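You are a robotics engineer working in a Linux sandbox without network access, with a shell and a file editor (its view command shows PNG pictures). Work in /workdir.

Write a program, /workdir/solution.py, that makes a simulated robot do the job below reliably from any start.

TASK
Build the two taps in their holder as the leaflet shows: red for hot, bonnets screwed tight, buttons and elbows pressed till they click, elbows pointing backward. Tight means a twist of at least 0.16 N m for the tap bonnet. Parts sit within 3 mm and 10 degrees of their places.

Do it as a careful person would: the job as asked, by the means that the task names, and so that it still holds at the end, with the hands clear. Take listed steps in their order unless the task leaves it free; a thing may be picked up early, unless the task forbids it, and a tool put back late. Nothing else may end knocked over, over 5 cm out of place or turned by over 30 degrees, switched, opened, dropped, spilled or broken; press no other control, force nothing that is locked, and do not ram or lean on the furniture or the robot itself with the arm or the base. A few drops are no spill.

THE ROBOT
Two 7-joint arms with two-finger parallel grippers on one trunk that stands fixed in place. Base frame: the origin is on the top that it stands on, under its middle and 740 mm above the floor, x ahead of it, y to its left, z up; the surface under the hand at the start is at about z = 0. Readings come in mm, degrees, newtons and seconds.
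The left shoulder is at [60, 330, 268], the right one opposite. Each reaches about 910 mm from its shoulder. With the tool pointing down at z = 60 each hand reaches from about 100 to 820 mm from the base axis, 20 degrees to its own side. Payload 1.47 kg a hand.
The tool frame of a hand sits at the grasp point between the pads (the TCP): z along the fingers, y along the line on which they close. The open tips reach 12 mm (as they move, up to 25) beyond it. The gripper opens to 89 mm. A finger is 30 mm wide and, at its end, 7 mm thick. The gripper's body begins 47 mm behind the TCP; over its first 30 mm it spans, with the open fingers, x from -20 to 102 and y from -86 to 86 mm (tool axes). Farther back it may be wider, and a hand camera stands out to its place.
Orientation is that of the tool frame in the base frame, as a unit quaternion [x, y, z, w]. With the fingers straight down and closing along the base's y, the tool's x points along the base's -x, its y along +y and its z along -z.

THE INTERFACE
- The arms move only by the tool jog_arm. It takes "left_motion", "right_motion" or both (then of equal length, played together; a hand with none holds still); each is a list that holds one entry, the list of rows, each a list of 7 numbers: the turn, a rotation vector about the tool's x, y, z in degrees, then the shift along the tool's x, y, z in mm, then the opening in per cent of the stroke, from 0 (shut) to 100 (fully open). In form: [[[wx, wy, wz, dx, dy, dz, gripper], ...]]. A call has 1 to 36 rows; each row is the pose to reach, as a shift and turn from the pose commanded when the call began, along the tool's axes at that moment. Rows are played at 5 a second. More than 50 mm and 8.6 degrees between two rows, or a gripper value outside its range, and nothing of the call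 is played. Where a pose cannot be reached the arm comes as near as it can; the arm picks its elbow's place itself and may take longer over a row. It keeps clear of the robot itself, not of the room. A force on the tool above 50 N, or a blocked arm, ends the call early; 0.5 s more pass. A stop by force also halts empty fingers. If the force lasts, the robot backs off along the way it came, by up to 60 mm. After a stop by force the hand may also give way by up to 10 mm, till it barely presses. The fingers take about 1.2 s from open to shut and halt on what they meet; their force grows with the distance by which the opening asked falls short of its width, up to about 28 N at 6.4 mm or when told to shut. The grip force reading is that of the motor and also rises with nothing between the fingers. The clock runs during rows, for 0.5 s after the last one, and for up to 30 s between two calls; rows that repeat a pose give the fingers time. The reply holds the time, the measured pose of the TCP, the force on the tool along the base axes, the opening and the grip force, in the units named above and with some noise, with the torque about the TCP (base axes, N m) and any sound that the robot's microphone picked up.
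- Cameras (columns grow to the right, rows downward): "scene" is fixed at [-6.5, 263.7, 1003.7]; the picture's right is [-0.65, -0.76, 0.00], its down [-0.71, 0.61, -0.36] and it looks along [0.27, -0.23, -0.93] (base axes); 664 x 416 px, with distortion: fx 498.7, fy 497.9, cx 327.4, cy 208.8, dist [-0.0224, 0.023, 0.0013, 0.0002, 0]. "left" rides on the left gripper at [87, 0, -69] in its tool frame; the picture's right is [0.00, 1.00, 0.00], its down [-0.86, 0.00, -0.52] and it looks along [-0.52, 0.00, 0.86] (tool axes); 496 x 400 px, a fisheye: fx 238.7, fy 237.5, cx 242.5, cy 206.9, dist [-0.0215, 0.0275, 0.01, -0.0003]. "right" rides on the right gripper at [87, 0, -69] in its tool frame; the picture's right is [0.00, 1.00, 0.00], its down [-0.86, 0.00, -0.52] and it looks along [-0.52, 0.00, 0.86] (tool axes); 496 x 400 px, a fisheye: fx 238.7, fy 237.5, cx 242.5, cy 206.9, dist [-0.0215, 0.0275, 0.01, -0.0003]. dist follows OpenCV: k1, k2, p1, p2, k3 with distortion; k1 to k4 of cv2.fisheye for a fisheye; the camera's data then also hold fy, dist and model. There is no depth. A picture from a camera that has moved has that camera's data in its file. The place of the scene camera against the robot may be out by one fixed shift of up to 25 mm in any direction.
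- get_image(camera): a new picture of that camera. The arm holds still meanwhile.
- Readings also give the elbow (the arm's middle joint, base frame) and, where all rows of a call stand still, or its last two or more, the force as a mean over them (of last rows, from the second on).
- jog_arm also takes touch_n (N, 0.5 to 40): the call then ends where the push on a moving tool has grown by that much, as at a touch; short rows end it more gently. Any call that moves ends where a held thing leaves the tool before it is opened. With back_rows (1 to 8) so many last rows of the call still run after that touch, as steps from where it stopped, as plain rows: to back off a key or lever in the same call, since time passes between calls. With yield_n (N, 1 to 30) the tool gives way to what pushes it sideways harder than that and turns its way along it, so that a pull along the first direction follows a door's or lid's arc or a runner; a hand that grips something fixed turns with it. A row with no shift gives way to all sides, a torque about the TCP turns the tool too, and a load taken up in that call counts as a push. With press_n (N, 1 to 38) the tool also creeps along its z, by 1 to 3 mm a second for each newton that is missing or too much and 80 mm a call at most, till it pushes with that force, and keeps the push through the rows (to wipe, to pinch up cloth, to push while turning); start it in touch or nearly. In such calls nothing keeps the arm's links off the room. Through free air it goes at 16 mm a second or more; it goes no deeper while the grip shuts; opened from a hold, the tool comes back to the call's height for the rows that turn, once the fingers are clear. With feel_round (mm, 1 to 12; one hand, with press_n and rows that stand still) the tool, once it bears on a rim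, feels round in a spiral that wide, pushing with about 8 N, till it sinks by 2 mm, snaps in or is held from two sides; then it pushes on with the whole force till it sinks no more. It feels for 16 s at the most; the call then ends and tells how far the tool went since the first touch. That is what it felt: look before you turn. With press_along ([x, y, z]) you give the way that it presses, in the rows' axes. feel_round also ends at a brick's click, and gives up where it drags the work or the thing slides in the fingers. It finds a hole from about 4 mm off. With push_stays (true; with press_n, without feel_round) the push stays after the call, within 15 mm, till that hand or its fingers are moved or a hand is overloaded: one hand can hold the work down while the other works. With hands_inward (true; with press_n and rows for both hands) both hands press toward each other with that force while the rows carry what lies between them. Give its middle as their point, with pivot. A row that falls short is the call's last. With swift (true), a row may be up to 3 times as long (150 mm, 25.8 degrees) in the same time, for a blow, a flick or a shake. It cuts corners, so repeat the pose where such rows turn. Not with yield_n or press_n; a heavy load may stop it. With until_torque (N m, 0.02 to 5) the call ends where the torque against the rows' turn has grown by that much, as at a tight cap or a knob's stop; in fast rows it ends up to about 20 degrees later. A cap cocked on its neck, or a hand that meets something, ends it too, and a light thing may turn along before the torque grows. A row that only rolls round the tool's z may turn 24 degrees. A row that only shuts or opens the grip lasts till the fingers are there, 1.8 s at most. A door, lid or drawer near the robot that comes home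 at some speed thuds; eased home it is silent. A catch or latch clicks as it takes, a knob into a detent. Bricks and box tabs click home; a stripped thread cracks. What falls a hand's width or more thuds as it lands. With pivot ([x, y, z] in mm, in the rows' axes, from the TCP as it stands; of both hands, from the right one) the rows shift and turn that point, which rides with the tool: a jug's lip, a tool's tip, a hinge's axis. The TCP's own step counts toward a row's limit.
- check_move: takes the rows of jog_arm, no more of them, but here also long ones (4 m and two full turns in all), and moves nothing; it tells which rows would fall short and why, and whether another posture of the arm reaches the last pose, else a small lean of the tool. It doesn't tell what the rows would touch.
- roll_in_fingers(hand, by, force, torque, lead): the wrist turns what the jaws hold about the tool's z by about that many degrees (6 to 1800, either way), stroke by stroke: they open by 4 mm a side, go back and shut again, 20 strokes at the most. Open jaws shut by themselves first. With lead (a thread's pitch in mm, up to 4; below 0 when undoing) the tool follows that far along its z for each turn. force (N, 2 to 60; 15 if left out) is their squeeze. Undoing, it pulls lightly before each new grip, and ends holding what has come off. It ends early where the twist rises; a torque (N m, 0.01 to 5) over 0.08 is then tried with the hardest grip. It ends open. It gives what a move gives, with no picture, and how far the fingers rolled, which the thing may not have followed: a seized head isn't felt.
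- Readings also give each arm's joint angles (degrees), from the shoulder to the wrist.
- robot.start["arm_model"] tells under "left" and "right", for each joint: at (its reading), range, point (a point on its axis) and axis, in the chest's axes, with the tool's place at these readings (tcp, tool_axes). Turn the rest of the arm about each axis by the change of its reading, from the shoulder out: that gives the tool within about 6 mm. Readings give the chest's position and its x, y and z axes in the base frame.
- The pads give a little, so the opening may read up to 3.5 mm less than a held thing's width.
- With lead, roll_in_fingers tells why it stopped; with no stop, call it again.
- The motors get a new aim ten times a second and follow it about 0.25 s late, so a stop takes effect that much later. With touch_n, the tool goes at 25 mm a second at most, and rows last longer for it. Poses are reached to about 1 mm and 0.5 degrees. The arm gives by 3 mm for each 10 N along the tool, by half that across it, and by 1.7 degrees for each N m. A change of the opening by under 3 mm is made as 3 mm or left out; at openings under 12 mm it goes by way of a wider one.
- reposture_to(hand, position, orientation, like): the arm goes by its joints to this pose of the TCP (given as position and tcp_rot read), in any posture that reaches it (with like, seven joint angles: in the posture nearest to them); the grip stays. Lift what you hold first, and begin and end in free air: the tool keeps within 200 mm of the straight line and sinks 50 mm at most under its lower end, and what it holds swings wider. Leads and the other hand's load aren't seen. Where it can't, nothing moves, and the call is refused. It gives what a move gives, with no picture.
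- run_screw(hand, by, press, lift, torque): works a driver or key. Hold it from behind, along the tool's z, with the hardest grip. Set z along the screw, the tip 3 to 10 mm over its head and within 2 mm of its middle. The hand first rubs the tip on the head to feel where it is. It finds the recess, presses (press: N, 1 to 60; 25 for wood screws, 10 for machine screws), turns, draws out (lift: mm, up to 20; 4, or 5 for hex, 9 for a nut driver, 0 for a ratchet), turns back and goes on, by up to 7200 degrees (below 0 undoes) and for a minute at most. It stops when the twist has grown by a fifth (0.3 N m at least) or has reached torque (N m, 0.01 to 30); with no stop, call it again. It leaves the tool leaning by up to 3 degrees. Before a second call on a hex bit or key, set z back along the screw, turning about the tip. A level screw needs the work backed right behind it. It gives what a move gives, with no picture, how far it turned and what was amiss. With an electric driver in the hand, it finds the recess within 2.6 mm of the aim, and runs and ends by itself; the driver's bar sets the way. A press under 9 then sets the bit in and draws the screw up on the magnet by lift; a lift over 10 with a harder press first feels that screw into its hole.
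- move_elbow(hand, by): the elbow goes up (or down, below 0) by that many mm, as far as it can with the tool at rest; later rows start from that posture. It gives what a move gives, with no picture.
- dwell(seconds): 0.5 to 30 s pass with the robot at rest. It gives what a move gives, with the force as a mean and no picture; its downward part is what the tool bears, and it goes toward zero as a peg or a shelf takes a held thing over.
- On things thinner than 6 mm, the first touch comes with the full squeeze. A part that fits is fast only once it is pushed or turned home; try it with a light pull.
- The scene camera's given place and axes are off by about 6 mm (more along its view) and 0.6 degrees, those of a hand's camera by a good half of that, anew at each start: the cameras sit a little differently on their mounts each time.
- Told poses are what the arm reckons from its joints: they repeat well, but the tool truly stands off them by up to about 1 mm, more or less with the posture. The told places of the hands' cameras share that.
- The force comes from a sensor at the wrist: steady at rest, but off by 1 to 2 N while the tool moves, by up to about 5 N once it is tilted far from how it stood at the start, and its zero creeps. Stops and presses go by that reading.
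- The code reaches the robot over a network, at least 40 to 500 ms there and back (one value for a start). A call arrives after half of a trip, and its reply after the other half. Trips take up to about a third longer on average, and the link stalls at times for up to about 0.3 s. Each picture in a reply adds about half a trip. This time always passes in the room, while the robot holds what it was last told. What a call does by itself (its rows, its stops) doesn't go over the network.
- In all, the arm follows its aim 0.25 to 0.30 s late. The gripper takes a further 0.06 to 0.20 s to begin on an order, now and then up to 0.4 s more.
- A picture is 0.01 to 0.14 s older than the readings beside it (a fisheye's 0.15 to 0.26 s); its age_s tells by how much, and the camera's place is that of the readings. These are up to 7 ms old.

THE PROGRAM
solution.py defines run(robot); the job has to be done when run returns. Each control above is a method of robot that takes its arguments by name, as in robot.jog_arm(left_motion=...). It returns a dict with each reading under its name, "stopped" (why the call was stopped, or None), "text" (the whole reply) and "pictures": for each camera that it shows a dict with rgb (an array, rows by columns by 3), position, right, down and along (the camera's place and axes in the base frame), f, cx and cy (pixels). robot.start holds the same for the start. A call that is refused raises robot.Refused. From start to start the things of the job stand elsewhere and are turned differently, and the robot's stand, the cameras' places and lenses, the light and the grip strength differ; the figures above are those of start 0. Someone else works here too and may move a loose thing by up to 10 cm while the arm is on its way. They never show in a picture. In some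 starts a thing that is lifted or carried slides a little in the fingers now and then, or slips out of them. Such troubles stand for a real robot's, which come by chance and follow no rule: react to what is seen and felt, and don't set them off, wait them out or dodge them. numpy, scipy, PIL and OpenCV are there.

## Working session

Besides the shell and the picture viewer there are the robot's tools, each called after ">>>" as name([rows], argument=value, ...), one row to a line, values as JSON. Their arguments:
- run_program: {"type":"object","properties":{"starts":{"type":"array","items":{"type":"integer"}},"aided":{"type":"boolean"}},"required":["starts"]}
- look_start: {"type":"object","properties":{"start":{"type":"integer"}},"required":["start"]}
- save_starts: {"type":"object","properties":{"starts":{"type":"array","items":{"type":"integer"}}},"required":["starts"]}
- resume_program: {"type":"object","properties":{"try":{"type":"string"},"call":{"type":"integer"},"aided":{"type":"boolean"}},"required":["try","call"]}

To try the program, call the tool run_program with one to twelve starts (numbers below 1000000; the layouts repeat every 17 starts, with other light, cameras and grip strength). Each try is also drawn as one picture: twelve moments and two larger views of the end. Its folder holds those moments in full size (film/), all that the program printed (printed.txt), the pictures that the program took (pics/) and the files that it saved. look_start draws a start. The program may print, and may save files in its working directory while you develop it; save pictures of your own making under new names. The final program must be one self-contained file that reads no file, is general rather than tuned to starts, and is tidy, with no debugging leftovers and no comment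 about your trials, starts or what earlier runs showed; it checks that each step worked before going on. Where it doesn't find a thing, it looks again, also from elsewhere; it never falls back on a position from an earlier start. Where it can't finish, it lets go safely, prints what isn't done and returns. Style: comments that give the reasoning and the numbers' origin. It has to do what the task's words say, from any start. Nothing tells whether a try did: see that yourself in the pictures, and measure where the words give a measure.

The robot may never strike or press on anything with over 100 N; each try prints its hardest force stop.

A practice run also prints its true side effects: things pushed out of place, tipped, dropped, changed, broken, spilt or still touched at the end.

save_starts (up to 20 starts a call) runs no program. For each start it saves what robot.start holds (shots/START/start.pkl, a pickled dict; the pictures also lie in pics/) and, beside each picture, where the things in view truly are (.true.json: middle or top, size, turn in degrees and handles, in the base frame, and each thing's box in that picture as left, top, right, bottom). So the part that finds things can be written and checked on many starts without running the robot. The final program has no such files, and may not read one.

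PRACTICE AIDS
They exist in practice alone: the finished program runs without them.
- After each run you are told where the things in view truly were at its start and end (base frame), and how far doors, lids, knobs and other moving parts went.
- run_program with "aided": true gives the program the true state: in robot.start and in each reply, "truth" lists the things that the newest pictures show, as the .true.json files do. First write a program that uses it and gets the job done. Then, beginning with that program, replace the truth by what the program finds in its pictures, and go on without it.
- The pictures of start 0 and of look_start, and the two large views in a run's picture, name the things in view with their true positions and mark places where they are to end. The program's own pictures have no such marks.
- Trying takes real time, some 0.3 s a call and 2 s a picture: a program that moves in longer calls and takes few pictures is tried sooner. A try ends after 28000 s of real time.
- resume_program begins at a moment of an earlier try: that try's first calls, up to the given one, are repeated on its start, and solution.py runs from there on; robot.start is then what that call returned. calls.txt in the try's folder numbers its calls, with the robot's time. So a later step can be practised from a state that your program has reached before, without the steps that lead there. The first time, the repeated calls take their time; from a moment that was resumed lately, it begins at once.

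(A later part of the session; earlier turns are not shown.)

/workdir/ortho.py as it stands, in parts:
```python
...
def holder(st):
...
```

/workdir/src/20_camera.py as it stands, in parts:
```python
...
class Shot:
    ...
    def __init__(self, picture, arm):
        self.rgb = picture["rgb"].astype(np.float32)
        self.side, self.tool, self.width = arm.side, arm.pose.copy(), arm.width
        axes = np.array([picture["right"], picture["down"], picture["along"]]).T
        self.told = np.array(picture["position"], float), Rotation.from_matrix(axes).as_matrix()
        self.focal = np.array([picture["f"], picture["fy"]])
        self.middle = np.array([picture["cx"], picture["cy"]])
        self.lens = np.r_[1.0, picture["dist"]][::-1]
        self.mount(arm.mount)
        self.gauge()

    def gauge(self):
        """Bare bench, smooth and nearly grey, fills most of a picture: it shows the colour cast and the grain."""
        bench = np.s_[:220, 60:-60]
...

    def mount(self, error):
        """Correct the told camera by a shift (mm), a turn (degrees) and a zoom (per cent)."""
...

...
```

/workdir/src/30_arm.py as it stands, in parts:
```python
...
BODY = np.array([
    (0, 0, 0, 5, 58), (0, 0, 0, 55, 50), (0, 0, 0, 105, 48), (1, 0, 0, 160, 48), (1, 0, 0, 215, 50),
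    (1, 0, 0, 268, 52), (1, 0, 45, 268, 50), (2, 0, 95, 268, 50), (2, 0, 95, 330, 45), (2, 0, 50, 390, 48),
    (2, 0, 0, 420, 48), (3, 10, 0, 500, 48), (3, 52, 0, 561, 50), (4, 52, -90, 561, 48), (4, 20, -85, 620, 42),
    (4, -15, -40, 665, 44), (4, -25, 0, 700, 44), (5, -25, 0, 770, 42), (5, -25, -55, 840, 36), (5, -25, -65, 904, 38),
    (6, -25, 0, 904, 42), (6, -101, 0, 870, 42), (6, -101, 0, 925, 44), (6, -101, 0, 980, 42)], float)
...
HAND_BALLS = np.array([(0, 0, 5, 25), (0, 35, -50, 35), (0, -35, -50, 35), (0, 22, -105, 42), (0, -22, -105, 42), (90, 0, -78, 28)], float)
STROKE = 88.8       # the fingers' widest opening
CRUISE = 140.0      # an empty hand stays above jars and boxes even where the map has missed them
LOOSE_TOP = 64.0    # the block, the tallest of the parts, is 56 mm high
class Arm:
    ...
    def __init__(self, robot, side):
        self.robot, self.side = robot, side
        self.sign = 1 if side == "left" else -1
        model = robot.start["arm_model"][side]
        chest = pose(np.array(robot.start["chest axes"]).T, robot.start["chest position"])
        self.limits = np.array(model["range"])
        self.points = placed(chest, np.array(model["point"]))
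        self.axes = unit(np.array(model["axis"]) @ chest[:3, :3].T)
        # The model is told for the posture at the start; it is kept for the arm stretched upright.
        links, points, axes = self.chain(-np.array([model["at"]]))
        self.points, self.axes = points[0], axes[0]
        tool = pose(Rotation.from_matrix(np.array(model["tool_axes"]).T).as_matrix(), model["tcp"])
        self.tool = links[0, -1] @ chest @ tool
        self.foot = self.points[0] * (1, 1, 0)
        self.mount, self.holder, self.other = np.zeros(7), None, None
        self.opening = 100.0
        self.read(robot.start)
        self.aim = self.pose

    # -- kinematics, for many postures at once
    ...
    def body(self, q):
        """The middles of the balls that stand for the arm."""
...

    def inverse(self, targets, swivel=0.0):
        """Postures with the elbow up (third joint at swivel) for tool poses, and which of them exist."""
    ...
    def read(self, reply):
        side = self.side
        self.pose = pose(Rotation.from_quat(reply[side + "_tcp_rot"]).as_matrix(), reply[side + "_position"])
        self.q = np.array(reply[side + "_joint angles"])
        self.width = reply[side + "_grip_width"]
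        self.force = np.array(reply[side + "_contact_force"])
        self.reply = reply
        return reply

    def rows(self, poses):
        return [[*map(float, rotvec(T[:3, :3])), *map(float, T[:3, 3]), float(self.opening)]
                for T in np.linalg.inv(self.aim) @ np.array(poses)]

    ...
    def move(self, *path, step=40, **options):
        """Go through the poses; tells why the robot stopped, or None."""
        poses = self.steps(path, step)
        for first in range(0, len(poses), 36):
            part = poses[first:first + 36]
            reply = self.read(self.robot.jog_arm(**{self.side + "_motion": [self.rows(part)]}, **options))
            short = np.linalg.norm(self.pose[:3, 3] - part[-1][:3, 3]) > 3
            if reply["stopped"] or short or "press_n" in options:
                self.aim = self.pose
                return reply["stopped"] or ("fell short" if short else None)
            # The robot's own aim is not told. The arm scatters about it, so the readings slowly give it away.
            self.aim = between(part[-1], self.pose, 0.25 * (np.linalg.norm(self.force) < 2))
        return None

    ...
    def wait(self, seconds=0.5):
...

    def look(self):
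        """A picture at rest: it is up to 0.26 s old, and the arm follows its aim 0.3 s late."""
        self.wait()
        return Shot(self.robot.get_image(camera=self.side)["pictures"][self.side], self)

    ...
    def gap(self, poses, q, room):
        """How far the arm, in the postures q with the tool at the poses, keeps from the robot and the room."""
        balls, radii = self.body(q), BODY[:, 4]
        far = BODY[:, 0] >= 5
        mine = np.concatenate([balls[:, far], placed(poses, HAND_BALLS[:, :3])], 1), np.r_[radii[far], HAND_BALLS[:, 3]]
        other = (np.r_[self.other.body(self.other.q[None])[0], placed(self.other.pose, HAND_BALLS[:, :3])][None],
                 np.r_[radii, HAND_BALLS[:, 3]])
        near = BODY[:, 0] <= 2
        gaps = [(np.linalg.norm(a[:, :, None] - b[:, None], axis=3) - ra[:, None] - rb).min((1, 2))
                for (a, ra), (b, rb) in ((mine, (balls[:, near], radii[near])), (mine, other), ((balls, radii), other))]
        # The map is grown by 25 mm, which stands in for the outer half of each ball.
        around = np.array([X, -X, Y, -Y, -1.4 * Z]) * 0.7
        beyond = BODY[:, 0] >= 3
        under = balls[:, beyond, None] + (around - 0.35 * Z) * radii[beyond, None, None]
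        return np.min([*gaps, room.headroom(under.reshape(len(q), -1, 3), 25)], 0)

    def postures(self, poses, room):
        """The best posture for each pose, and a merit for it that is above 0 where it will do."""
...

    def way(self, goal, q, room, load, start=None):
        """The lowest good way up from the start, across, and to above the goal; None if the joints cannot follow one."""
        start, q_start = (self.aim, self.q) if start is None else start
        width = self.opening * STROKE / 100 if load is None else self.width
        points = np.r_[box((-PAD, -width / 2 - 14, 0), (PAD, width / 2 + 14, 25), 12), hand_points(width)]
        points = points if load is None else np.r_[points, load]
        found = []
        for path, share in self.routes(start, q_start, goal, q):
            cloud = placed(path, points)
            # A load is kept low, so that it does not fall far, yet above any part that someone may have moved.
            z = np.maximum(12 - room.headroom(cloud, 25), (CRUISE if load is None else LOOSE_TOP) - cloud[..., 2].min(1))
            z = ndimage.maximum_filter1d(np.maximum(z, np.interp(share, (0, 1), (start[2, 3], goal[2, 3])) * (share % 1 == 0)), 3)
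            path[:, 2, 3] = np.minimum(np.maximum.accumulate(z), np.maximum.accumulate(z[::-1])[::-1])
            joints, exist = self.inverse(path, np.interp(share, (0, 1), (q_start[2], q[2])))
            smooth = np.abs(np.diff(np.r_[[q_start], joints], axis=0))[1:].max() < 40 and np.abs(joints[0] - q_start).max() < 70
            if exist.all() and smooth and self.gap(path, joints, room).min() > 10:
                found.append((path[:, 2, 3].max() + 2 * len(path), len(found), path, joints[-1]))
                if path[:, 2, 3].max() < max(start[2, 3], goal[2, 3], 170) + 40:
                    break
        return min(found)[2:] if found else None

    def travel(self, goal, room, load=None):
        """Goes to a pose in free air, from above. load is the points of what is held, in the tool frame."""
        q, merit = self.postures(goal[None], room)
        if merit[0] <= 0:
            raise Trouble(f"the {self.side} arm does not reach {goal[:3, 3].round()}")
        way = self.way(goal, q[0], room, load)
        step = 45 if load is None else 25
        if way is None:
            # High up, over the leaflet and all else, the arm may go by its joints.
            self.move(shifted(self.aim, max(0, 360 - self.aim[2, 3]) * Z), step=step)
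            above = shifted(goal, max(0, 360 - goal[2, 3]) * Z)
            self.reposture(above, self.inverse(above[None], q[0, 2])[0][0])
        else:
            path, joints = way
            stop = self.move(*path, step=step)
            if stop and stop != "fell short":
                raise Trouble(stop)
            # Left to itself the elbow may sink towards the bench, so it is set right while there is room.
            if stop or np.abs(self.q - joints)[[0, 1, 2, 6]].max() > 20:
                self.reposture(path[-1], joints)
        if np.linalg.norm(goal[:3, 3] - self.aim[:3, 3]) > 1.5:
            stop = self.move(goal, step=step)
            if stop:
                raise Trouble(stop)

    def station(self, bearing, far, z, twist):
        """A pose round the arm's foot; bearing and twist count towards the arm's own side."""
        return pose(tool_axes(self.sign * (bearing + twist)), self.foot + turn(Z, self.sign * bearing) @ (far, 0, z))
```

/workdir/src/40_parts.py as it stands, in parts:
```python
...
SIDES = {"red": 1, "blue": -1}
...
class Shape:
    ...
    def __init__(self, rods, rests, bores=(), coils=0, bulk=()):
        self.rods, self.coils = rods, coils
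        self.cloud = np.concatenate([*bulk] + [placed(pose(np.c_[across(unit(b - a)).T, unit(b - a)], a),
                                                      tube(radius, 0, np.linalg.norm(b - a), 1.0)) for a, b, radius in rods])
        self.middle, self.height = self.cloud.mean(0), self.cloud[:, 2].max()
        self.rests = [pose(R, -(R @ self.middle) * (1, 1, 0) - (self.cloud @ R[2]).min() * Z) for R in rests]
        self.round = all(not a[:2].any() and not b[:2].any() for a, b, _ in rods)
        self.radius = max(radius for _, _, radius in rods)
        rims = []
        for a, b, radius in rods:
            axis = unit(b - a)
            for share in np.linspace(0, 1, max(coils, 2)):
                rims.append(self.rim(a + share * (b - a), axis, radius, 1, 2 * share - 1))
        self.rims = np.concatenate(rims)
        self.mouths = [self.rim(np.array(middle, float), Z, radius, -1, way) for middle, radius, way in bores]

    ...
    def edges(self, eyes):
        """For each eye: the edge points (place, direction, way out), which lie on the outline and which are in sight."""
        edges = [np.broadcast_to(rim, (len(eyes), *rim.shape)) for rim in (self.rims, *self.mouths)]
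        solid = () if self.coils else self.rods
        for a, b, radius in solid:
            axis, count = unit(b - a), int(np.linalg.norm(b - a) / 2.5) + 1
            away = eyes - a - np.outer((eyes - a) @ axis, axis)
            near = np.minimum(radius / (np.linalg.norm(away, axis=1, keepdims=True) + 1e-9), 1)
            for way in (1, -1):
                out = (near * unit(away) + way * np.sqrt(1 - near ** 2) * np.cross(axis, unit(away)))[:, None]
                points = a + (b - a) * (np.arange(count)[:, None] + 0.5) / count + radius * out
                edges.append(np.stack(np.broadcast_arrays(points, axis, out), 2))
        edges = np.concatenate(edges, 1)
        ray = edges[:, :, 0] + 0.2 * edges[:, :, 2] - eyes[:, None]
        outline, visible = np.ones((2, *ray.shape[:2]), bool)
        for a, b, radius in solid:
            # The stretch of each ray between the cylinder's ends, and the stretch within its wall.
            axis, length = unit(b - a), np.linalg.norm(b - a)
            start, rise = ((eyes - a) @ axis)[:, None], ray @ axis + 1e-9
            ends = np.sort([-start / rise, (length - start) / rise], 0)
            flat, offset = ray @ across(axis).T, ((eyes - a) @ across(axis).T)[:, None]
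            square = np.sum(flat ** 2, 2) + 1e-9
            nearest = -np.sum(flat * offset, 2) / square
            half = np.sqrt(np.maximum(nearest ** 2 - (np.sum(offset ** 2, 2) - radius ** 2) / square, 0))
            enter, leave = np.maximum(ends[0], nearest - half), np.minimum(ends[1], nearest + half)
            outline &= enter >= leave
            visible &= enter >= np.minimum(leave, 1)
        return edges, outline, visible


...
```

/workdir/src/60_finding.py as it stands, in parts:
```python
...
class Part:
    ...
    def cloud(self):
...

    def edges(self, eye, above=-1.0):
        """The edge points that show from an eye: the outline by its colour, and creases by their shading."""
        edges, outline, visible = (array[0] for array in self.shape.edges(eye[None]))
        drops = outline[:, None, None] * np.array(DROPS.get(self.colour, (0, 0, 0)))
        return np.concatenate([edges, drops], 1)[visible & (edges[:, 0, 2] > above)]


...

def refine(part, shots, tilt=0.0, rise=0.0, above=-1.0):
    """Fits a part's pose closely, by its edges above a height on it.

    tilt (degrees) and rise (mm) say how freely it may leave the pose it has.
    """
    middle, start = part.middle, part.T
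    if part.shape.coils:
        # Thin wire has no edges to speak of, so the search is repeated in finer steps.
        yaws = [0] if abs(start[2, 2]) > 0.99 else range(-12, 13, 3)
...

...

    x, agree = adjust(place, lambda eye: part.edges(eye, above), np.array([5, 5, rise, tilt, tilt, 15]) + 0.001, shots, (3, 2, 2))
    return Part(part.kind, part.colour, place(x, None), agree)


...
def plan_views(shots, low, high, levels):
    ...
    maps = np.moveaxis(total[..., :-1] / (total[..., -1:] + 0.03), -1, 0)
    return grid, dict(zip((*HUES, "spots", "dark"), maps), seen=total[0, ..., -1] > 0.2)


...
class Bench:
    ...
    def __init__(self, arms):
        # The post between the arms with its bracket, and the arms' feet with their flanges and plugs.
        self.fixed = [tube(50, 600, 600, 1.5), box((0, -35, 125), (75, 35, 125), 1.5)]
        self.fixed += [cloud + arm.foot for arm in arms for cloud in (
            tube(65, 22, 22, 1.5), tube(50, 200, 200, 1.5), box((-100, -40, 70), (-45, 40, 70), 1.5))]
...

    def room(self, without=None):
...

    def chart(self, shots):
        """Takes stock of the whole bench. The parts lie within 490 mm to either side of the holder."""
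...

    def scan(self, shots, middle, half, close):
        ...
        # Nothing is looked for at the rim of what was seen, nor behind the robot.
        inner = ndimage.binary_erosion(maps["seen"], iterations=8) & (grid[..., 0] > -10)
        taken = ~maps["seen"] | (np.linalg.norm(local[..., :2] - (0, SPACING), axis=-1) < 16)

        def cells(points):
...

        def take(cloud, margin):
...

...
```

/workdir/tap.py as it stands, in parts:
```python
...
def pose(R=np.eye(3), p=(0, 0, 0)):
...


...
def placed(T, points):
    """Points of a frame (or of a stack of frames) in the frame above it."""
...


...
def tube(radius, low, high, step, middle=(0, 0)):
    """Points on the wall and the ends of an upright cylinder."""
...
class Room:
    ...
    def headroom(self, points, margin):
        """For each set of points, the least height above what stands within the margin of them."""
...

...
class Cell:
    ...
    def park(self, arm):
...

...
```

```bash
cd /workdir && cp -r src src_bak1 && python3 - <<'E'
import re
def sub(f,a,b,n=1):
    s=open(f).read(); assert s.count(a)>=1,(f,a); open(f,'w').write(s.replace(a,b) if n==0 else s.replace(a,b,n))
f='src/20_camera.py'
sub(f,'''        self.mount(arm.mount)
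        self.gauge()
''','''        self.mount(arm.mount)
        self.gauge()
        if arm.cast is not None:
            self.cast = arm.cast
''')
f='src/30_arm.py'
sub(f,'''        self.mount, self.holder, self.other = np.zeros(7), None, None
        self.opening = 100.0
        self.read(robot.start)
        self.aim = self.pose
''','''        # Out of the other arm's way, an arm rests high up on its own side.
        self.rest = self.station(45, 300, 330, 90)
        self.rest_q = self.inverse(self.rest[None])[0][0]
        self.resting = (np.r_[self.body(self.rest_q[None])[0], placed(self.rest, HAND_BALLS[:, :3])][None],
                        np.r_[BODY[:, 4], HAND_BALLS[:, 3]])
        self.other, self.parked = None, False
        # The camera's mount and colour cast, and the holder's pose as this arm reckons it.
        self.mount, self.cast, self.holder = np.zeros(7), None, None
        self.opening, self.heard = STROKE, ""
        self.read(robot.start)
        self.aim = self.pose
''')
sub(f,'''        self.reply = reply
        return reply
''','''        self.heard += str(reply.get("heard") or "")
        return reply
''')
sub(f,'float(self.opening)]','float(100 * self.opening / STROKE)]')
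sub(f,'''            short = np.linalg.norm(self.pose[:3, 3] - part[-1][:3, 3]) > 3
            if reply["stopped"] or short or "press_n" in options:
''','''            # The arm gives by 0.3 mm for each newton.
            short = np.linalg.norm(self.pose[:3, 3] - part[-1][:3, 3]) > 3 + 0.35 * np.linalg.norm(self.force)
            if reply["stopped"] or short:
''')
sub(f,'''    def look(self):''','''    def fingers(self, opening):
        """Opens or shuts the fingers, and waits till they stand."""
        self.opening = opening
        self.move(self.aim)
        for _ in range(4):
            before = self.width
            self.wait()
            if abs(self.width - before) < 0.5:
                break

    def look(self):''')
sub(f,'''        other = (np.r_[self.other.body(self.other.q[None])[0], placed(self.other.pose, HAND_BALLS[:, :3])][None],
                 np.r_[radii, HAND_BALLS[:, 3]])
        near = BODY[:, 0] <= 2
''','''        near, other = BODY[:, 0] <= 2, self.other.resting
''')
sub(f,'''    def way(self, goal, q, room, load, start=None):''','''    def way(self, goal, q, room, load):''')
sub(f,'''        start, q_start = (self.aim, self.q) if start is None else start
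        width = self.opening * STROKE / 100 if load is None else self.width
''','''        start, q_start = self.aim, self.q
        width = max(self.opening, self.width)
        # A load is kept low, so that it does not fall far, yet above any part that someone may have moved.
        least = CRUISE if load is None and np.linalg.norm((goal - start)[:2, 3]) > 150 else LOOSE_TOP
''')
sub(f,'''            # A load is kept low, so that it does not fall far, yet above any part that someone may have moved.
            z = np.maximum(12 - room.headroom(cloud, 25), (CRUISE if load is None else LOOSE_TOP) - cloud[..., 2].min(1))
''','''            z = np.maximum(12 - room.headroom(cloud, 25), least - cloud[..., 2].min(1))
''')
sub(f,'''        q, merit = self.postures(goal[None], room)
        if merit[0] <= 0:
''','''        if not self.other.parked:
            self.other.park(room)
        self.parked = False
        q, merit = self.postures(goal[None], room)
        if merit[0] <= -0.2:
''')
sub(f,'''    def station(self''','''    def park(self, room):
        self.travel(self.rest, room)
        self.parked = True

    def station(self''')

f='src/40_parts.py'
sub(f,'''        ray = edges[:, :, 0] + 0.2 * edges[:, :, 2] - eyes[:, None]
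        outline, visible = np.ones((2, *ray.shape[:2]), bool)
        for a, b, radius in solid:
''','''        return edges, *self.misses(eyes, edges[:, :, 0] + 0.2 * edges[:, :, 2])

    def misses(self, eyes, points):
        """Which rays from the eyes through the points miss the shape altogether, and which do up to their point."""
        ray = points - eyes[:, None]
        outline, visible = np.ones((2, *ray.shape[:2]), bool)
        for a, b, radius in self.solid:
''')
sub(f,'''        return edges, outline, visible
''','''        return outline, visible
''')
sub(f,'''        solid = () if self.coils else self.rods
        for a, b, radius in solid:
''','''        for a, b, radius in self.solid:
''')
sub(f,'''        self.rods, self.coils = rods, coils
''','''        self.solid, self.coils = () if coils else rods, coils
''')

f='src/60_finding.py'
sub(f,'''    def edges(self, eye, above=-1.0):
        """The edge points that show from an eye: the outline by its colour, and creases by their shading."""
        edges, outline, visible = (array[0] for array in self.shape.edges(eye[None]))
''','''    def edges(self, eye, among=()):
        """The edge points that show from an eye, among other parts: the outline by its colour, creases by their shading."""
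        edges, outline, visible = (array[0] for array in self.shape.edges(eye[None]))
        for other in among:
            T = np.linalg.inv(other.T) @ self.T
            visible &= other.shape.misses(placed(T, eye[None]), placed(T, edges[None, :, 0] + edges[:, 2]))[1][0]
''')
sub(f,'[visible & (edges[:, 0, 2] > above)]','[visible]')
sub(f,'''def refine(part, shots, tilt=0.0, rise=0.0, above=-1.0):
    """Fits a part's pose closely, by its edges above a height on it.
''','''def refine(part, shots, tilt=0.0, rise=0.0, among=()):
    """Fits a part's pose closely, by the edges that other parts do not hide.
''')
sub(f,'part.edges(eye, above)','part.edges(eye, among)')
sub(f,'''        # The post between the arms with its bracket, and the arms' feet with their flanges and plugs.
        self.fixed = [tube(50, 600, 600, 1.5), box((0, -35, 125), (75, 35, 125), 1.5)]
''','''        # The mast between the arms with its foot and bracket, and the arms' feet with their flanges and plugs.
        self.fixed = [tube(30, 600, 600, 1.5), tube(50, 48, 48, 1.5), box((-110, -35, 103), (67, 35, 103), 1.5)]
''')
sub(f,'''seen=total[0, ..., -1] > 0.2)''','''seen=total[0, ..., -1])''')
sub(f,'''        inner = ndimage.binary_erosion(maps["seen"], iterations=8) & (grid[..., 0] > -10)
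        taken = ~maps["seen"] | (''','''        seen = maps["seen"] > (0.5 if close else 0.2)
        inner = ndimage.binary_erosion(seen, iterations=8) & (grid[..., 0] > -10)
        taken = ~seen | (''')
sub(f,'''    def chart(self, shots):''','''    def clearings(self, room):
        """Places on the bare bench near the holder with 70 mm free all round, the roomiest first."""
        free = ndimage.distance_transform_edt(room.grown[1] == 0)
        places = np.array([(x, self.holder[1, 3] + y, 0) for x in range(160, 481, 20) for y in range(-400, 401, 20)])
        width = free.take(room.cells(places)).clip(None, 130) - np.linalg.norm(places - self.holder[:3, 3], axis=1) / 20
        found = []
        for place in places[np.argsort(-width)]:
            if free.take(room.cells(place)) > 50 and all(np.linalg.norm(place - other) > 90 for other in found):
                found.append(place)
        return found

    def candidates(self, kind, colour):
        """The loose parts that may be the one wanted, the likeliest first."""
        parts = [part for part in self.loose if part.kind == kind and (part.colour == colour or part.colour not in SIDES)]
        specks = [speck for speck in self.specks if speck.kind == kind and speck.score > 0]
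        return [part for group in (parts, specks) for part in sorted(group, key=lambda part: -part.score)]

    def forget(self, part):
        self.loose, self.specks = ([other for other in group if other is not part] for group in (self.loose, self.specks))

    def chart(self, shots):''')
E
sed -i 's/with 70 mm free all round/with 50 mm free all round/' src/60_finding.py
grep -n "heard" -r runs/020_start25/printed.txt runs/02[1-4]*/printed.txt | cut -c1-260 | head -5; ls runs | head -40 | tr '\n' ' '
```

```text
runs/020_start25/printed.txt:11:push           t791 inH [  0.77 -44.88 117.66] w 24.1 g 28.1 F [-1.1  2.1 11.4] M [0.09, 0.05, 0.01] stop  | heard: snap
runs/023_start25/printed.txt:11:push           t928 inH [ 51.14 -40.47 101.66] w 0.0 g 22.1 F [-1.7 -2.9 22.2] M [-0.16, 0.06, 0.02] stop  | heard: snap
runs/023_start25/printed.txt:12:{'stopped': None, 't': 928.4, 'heard': 'snap', 'pictures': {}}
runs/023_start25/printed.txt:18:turn           t938 inH [ 50.24 -41.08  80.56] w 20.9 g 28.0 F [-0.1 -0.2  0.2] M [-0.05, -0.07, -0.01] stop  | heard: pop
002_start1 003_start2 004_start2 005_start2 006_start2 007_start2 008_start15 008_start4 009_start15 009_start4 010_start8 011_start8 012_start8 013_start8 014_start25 015_start25 016_start25 017_start25 018_start25 019_start25 020_start25 021_start25 022_start25 023_start25 024_start25 025_start102 025_start103 025_start104 025_start105 025_start106 025_start107 025_start108 025_start109 025_start110 026_start111 026_start112 026_start113 026_start114 026_start115 026_start116 
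```

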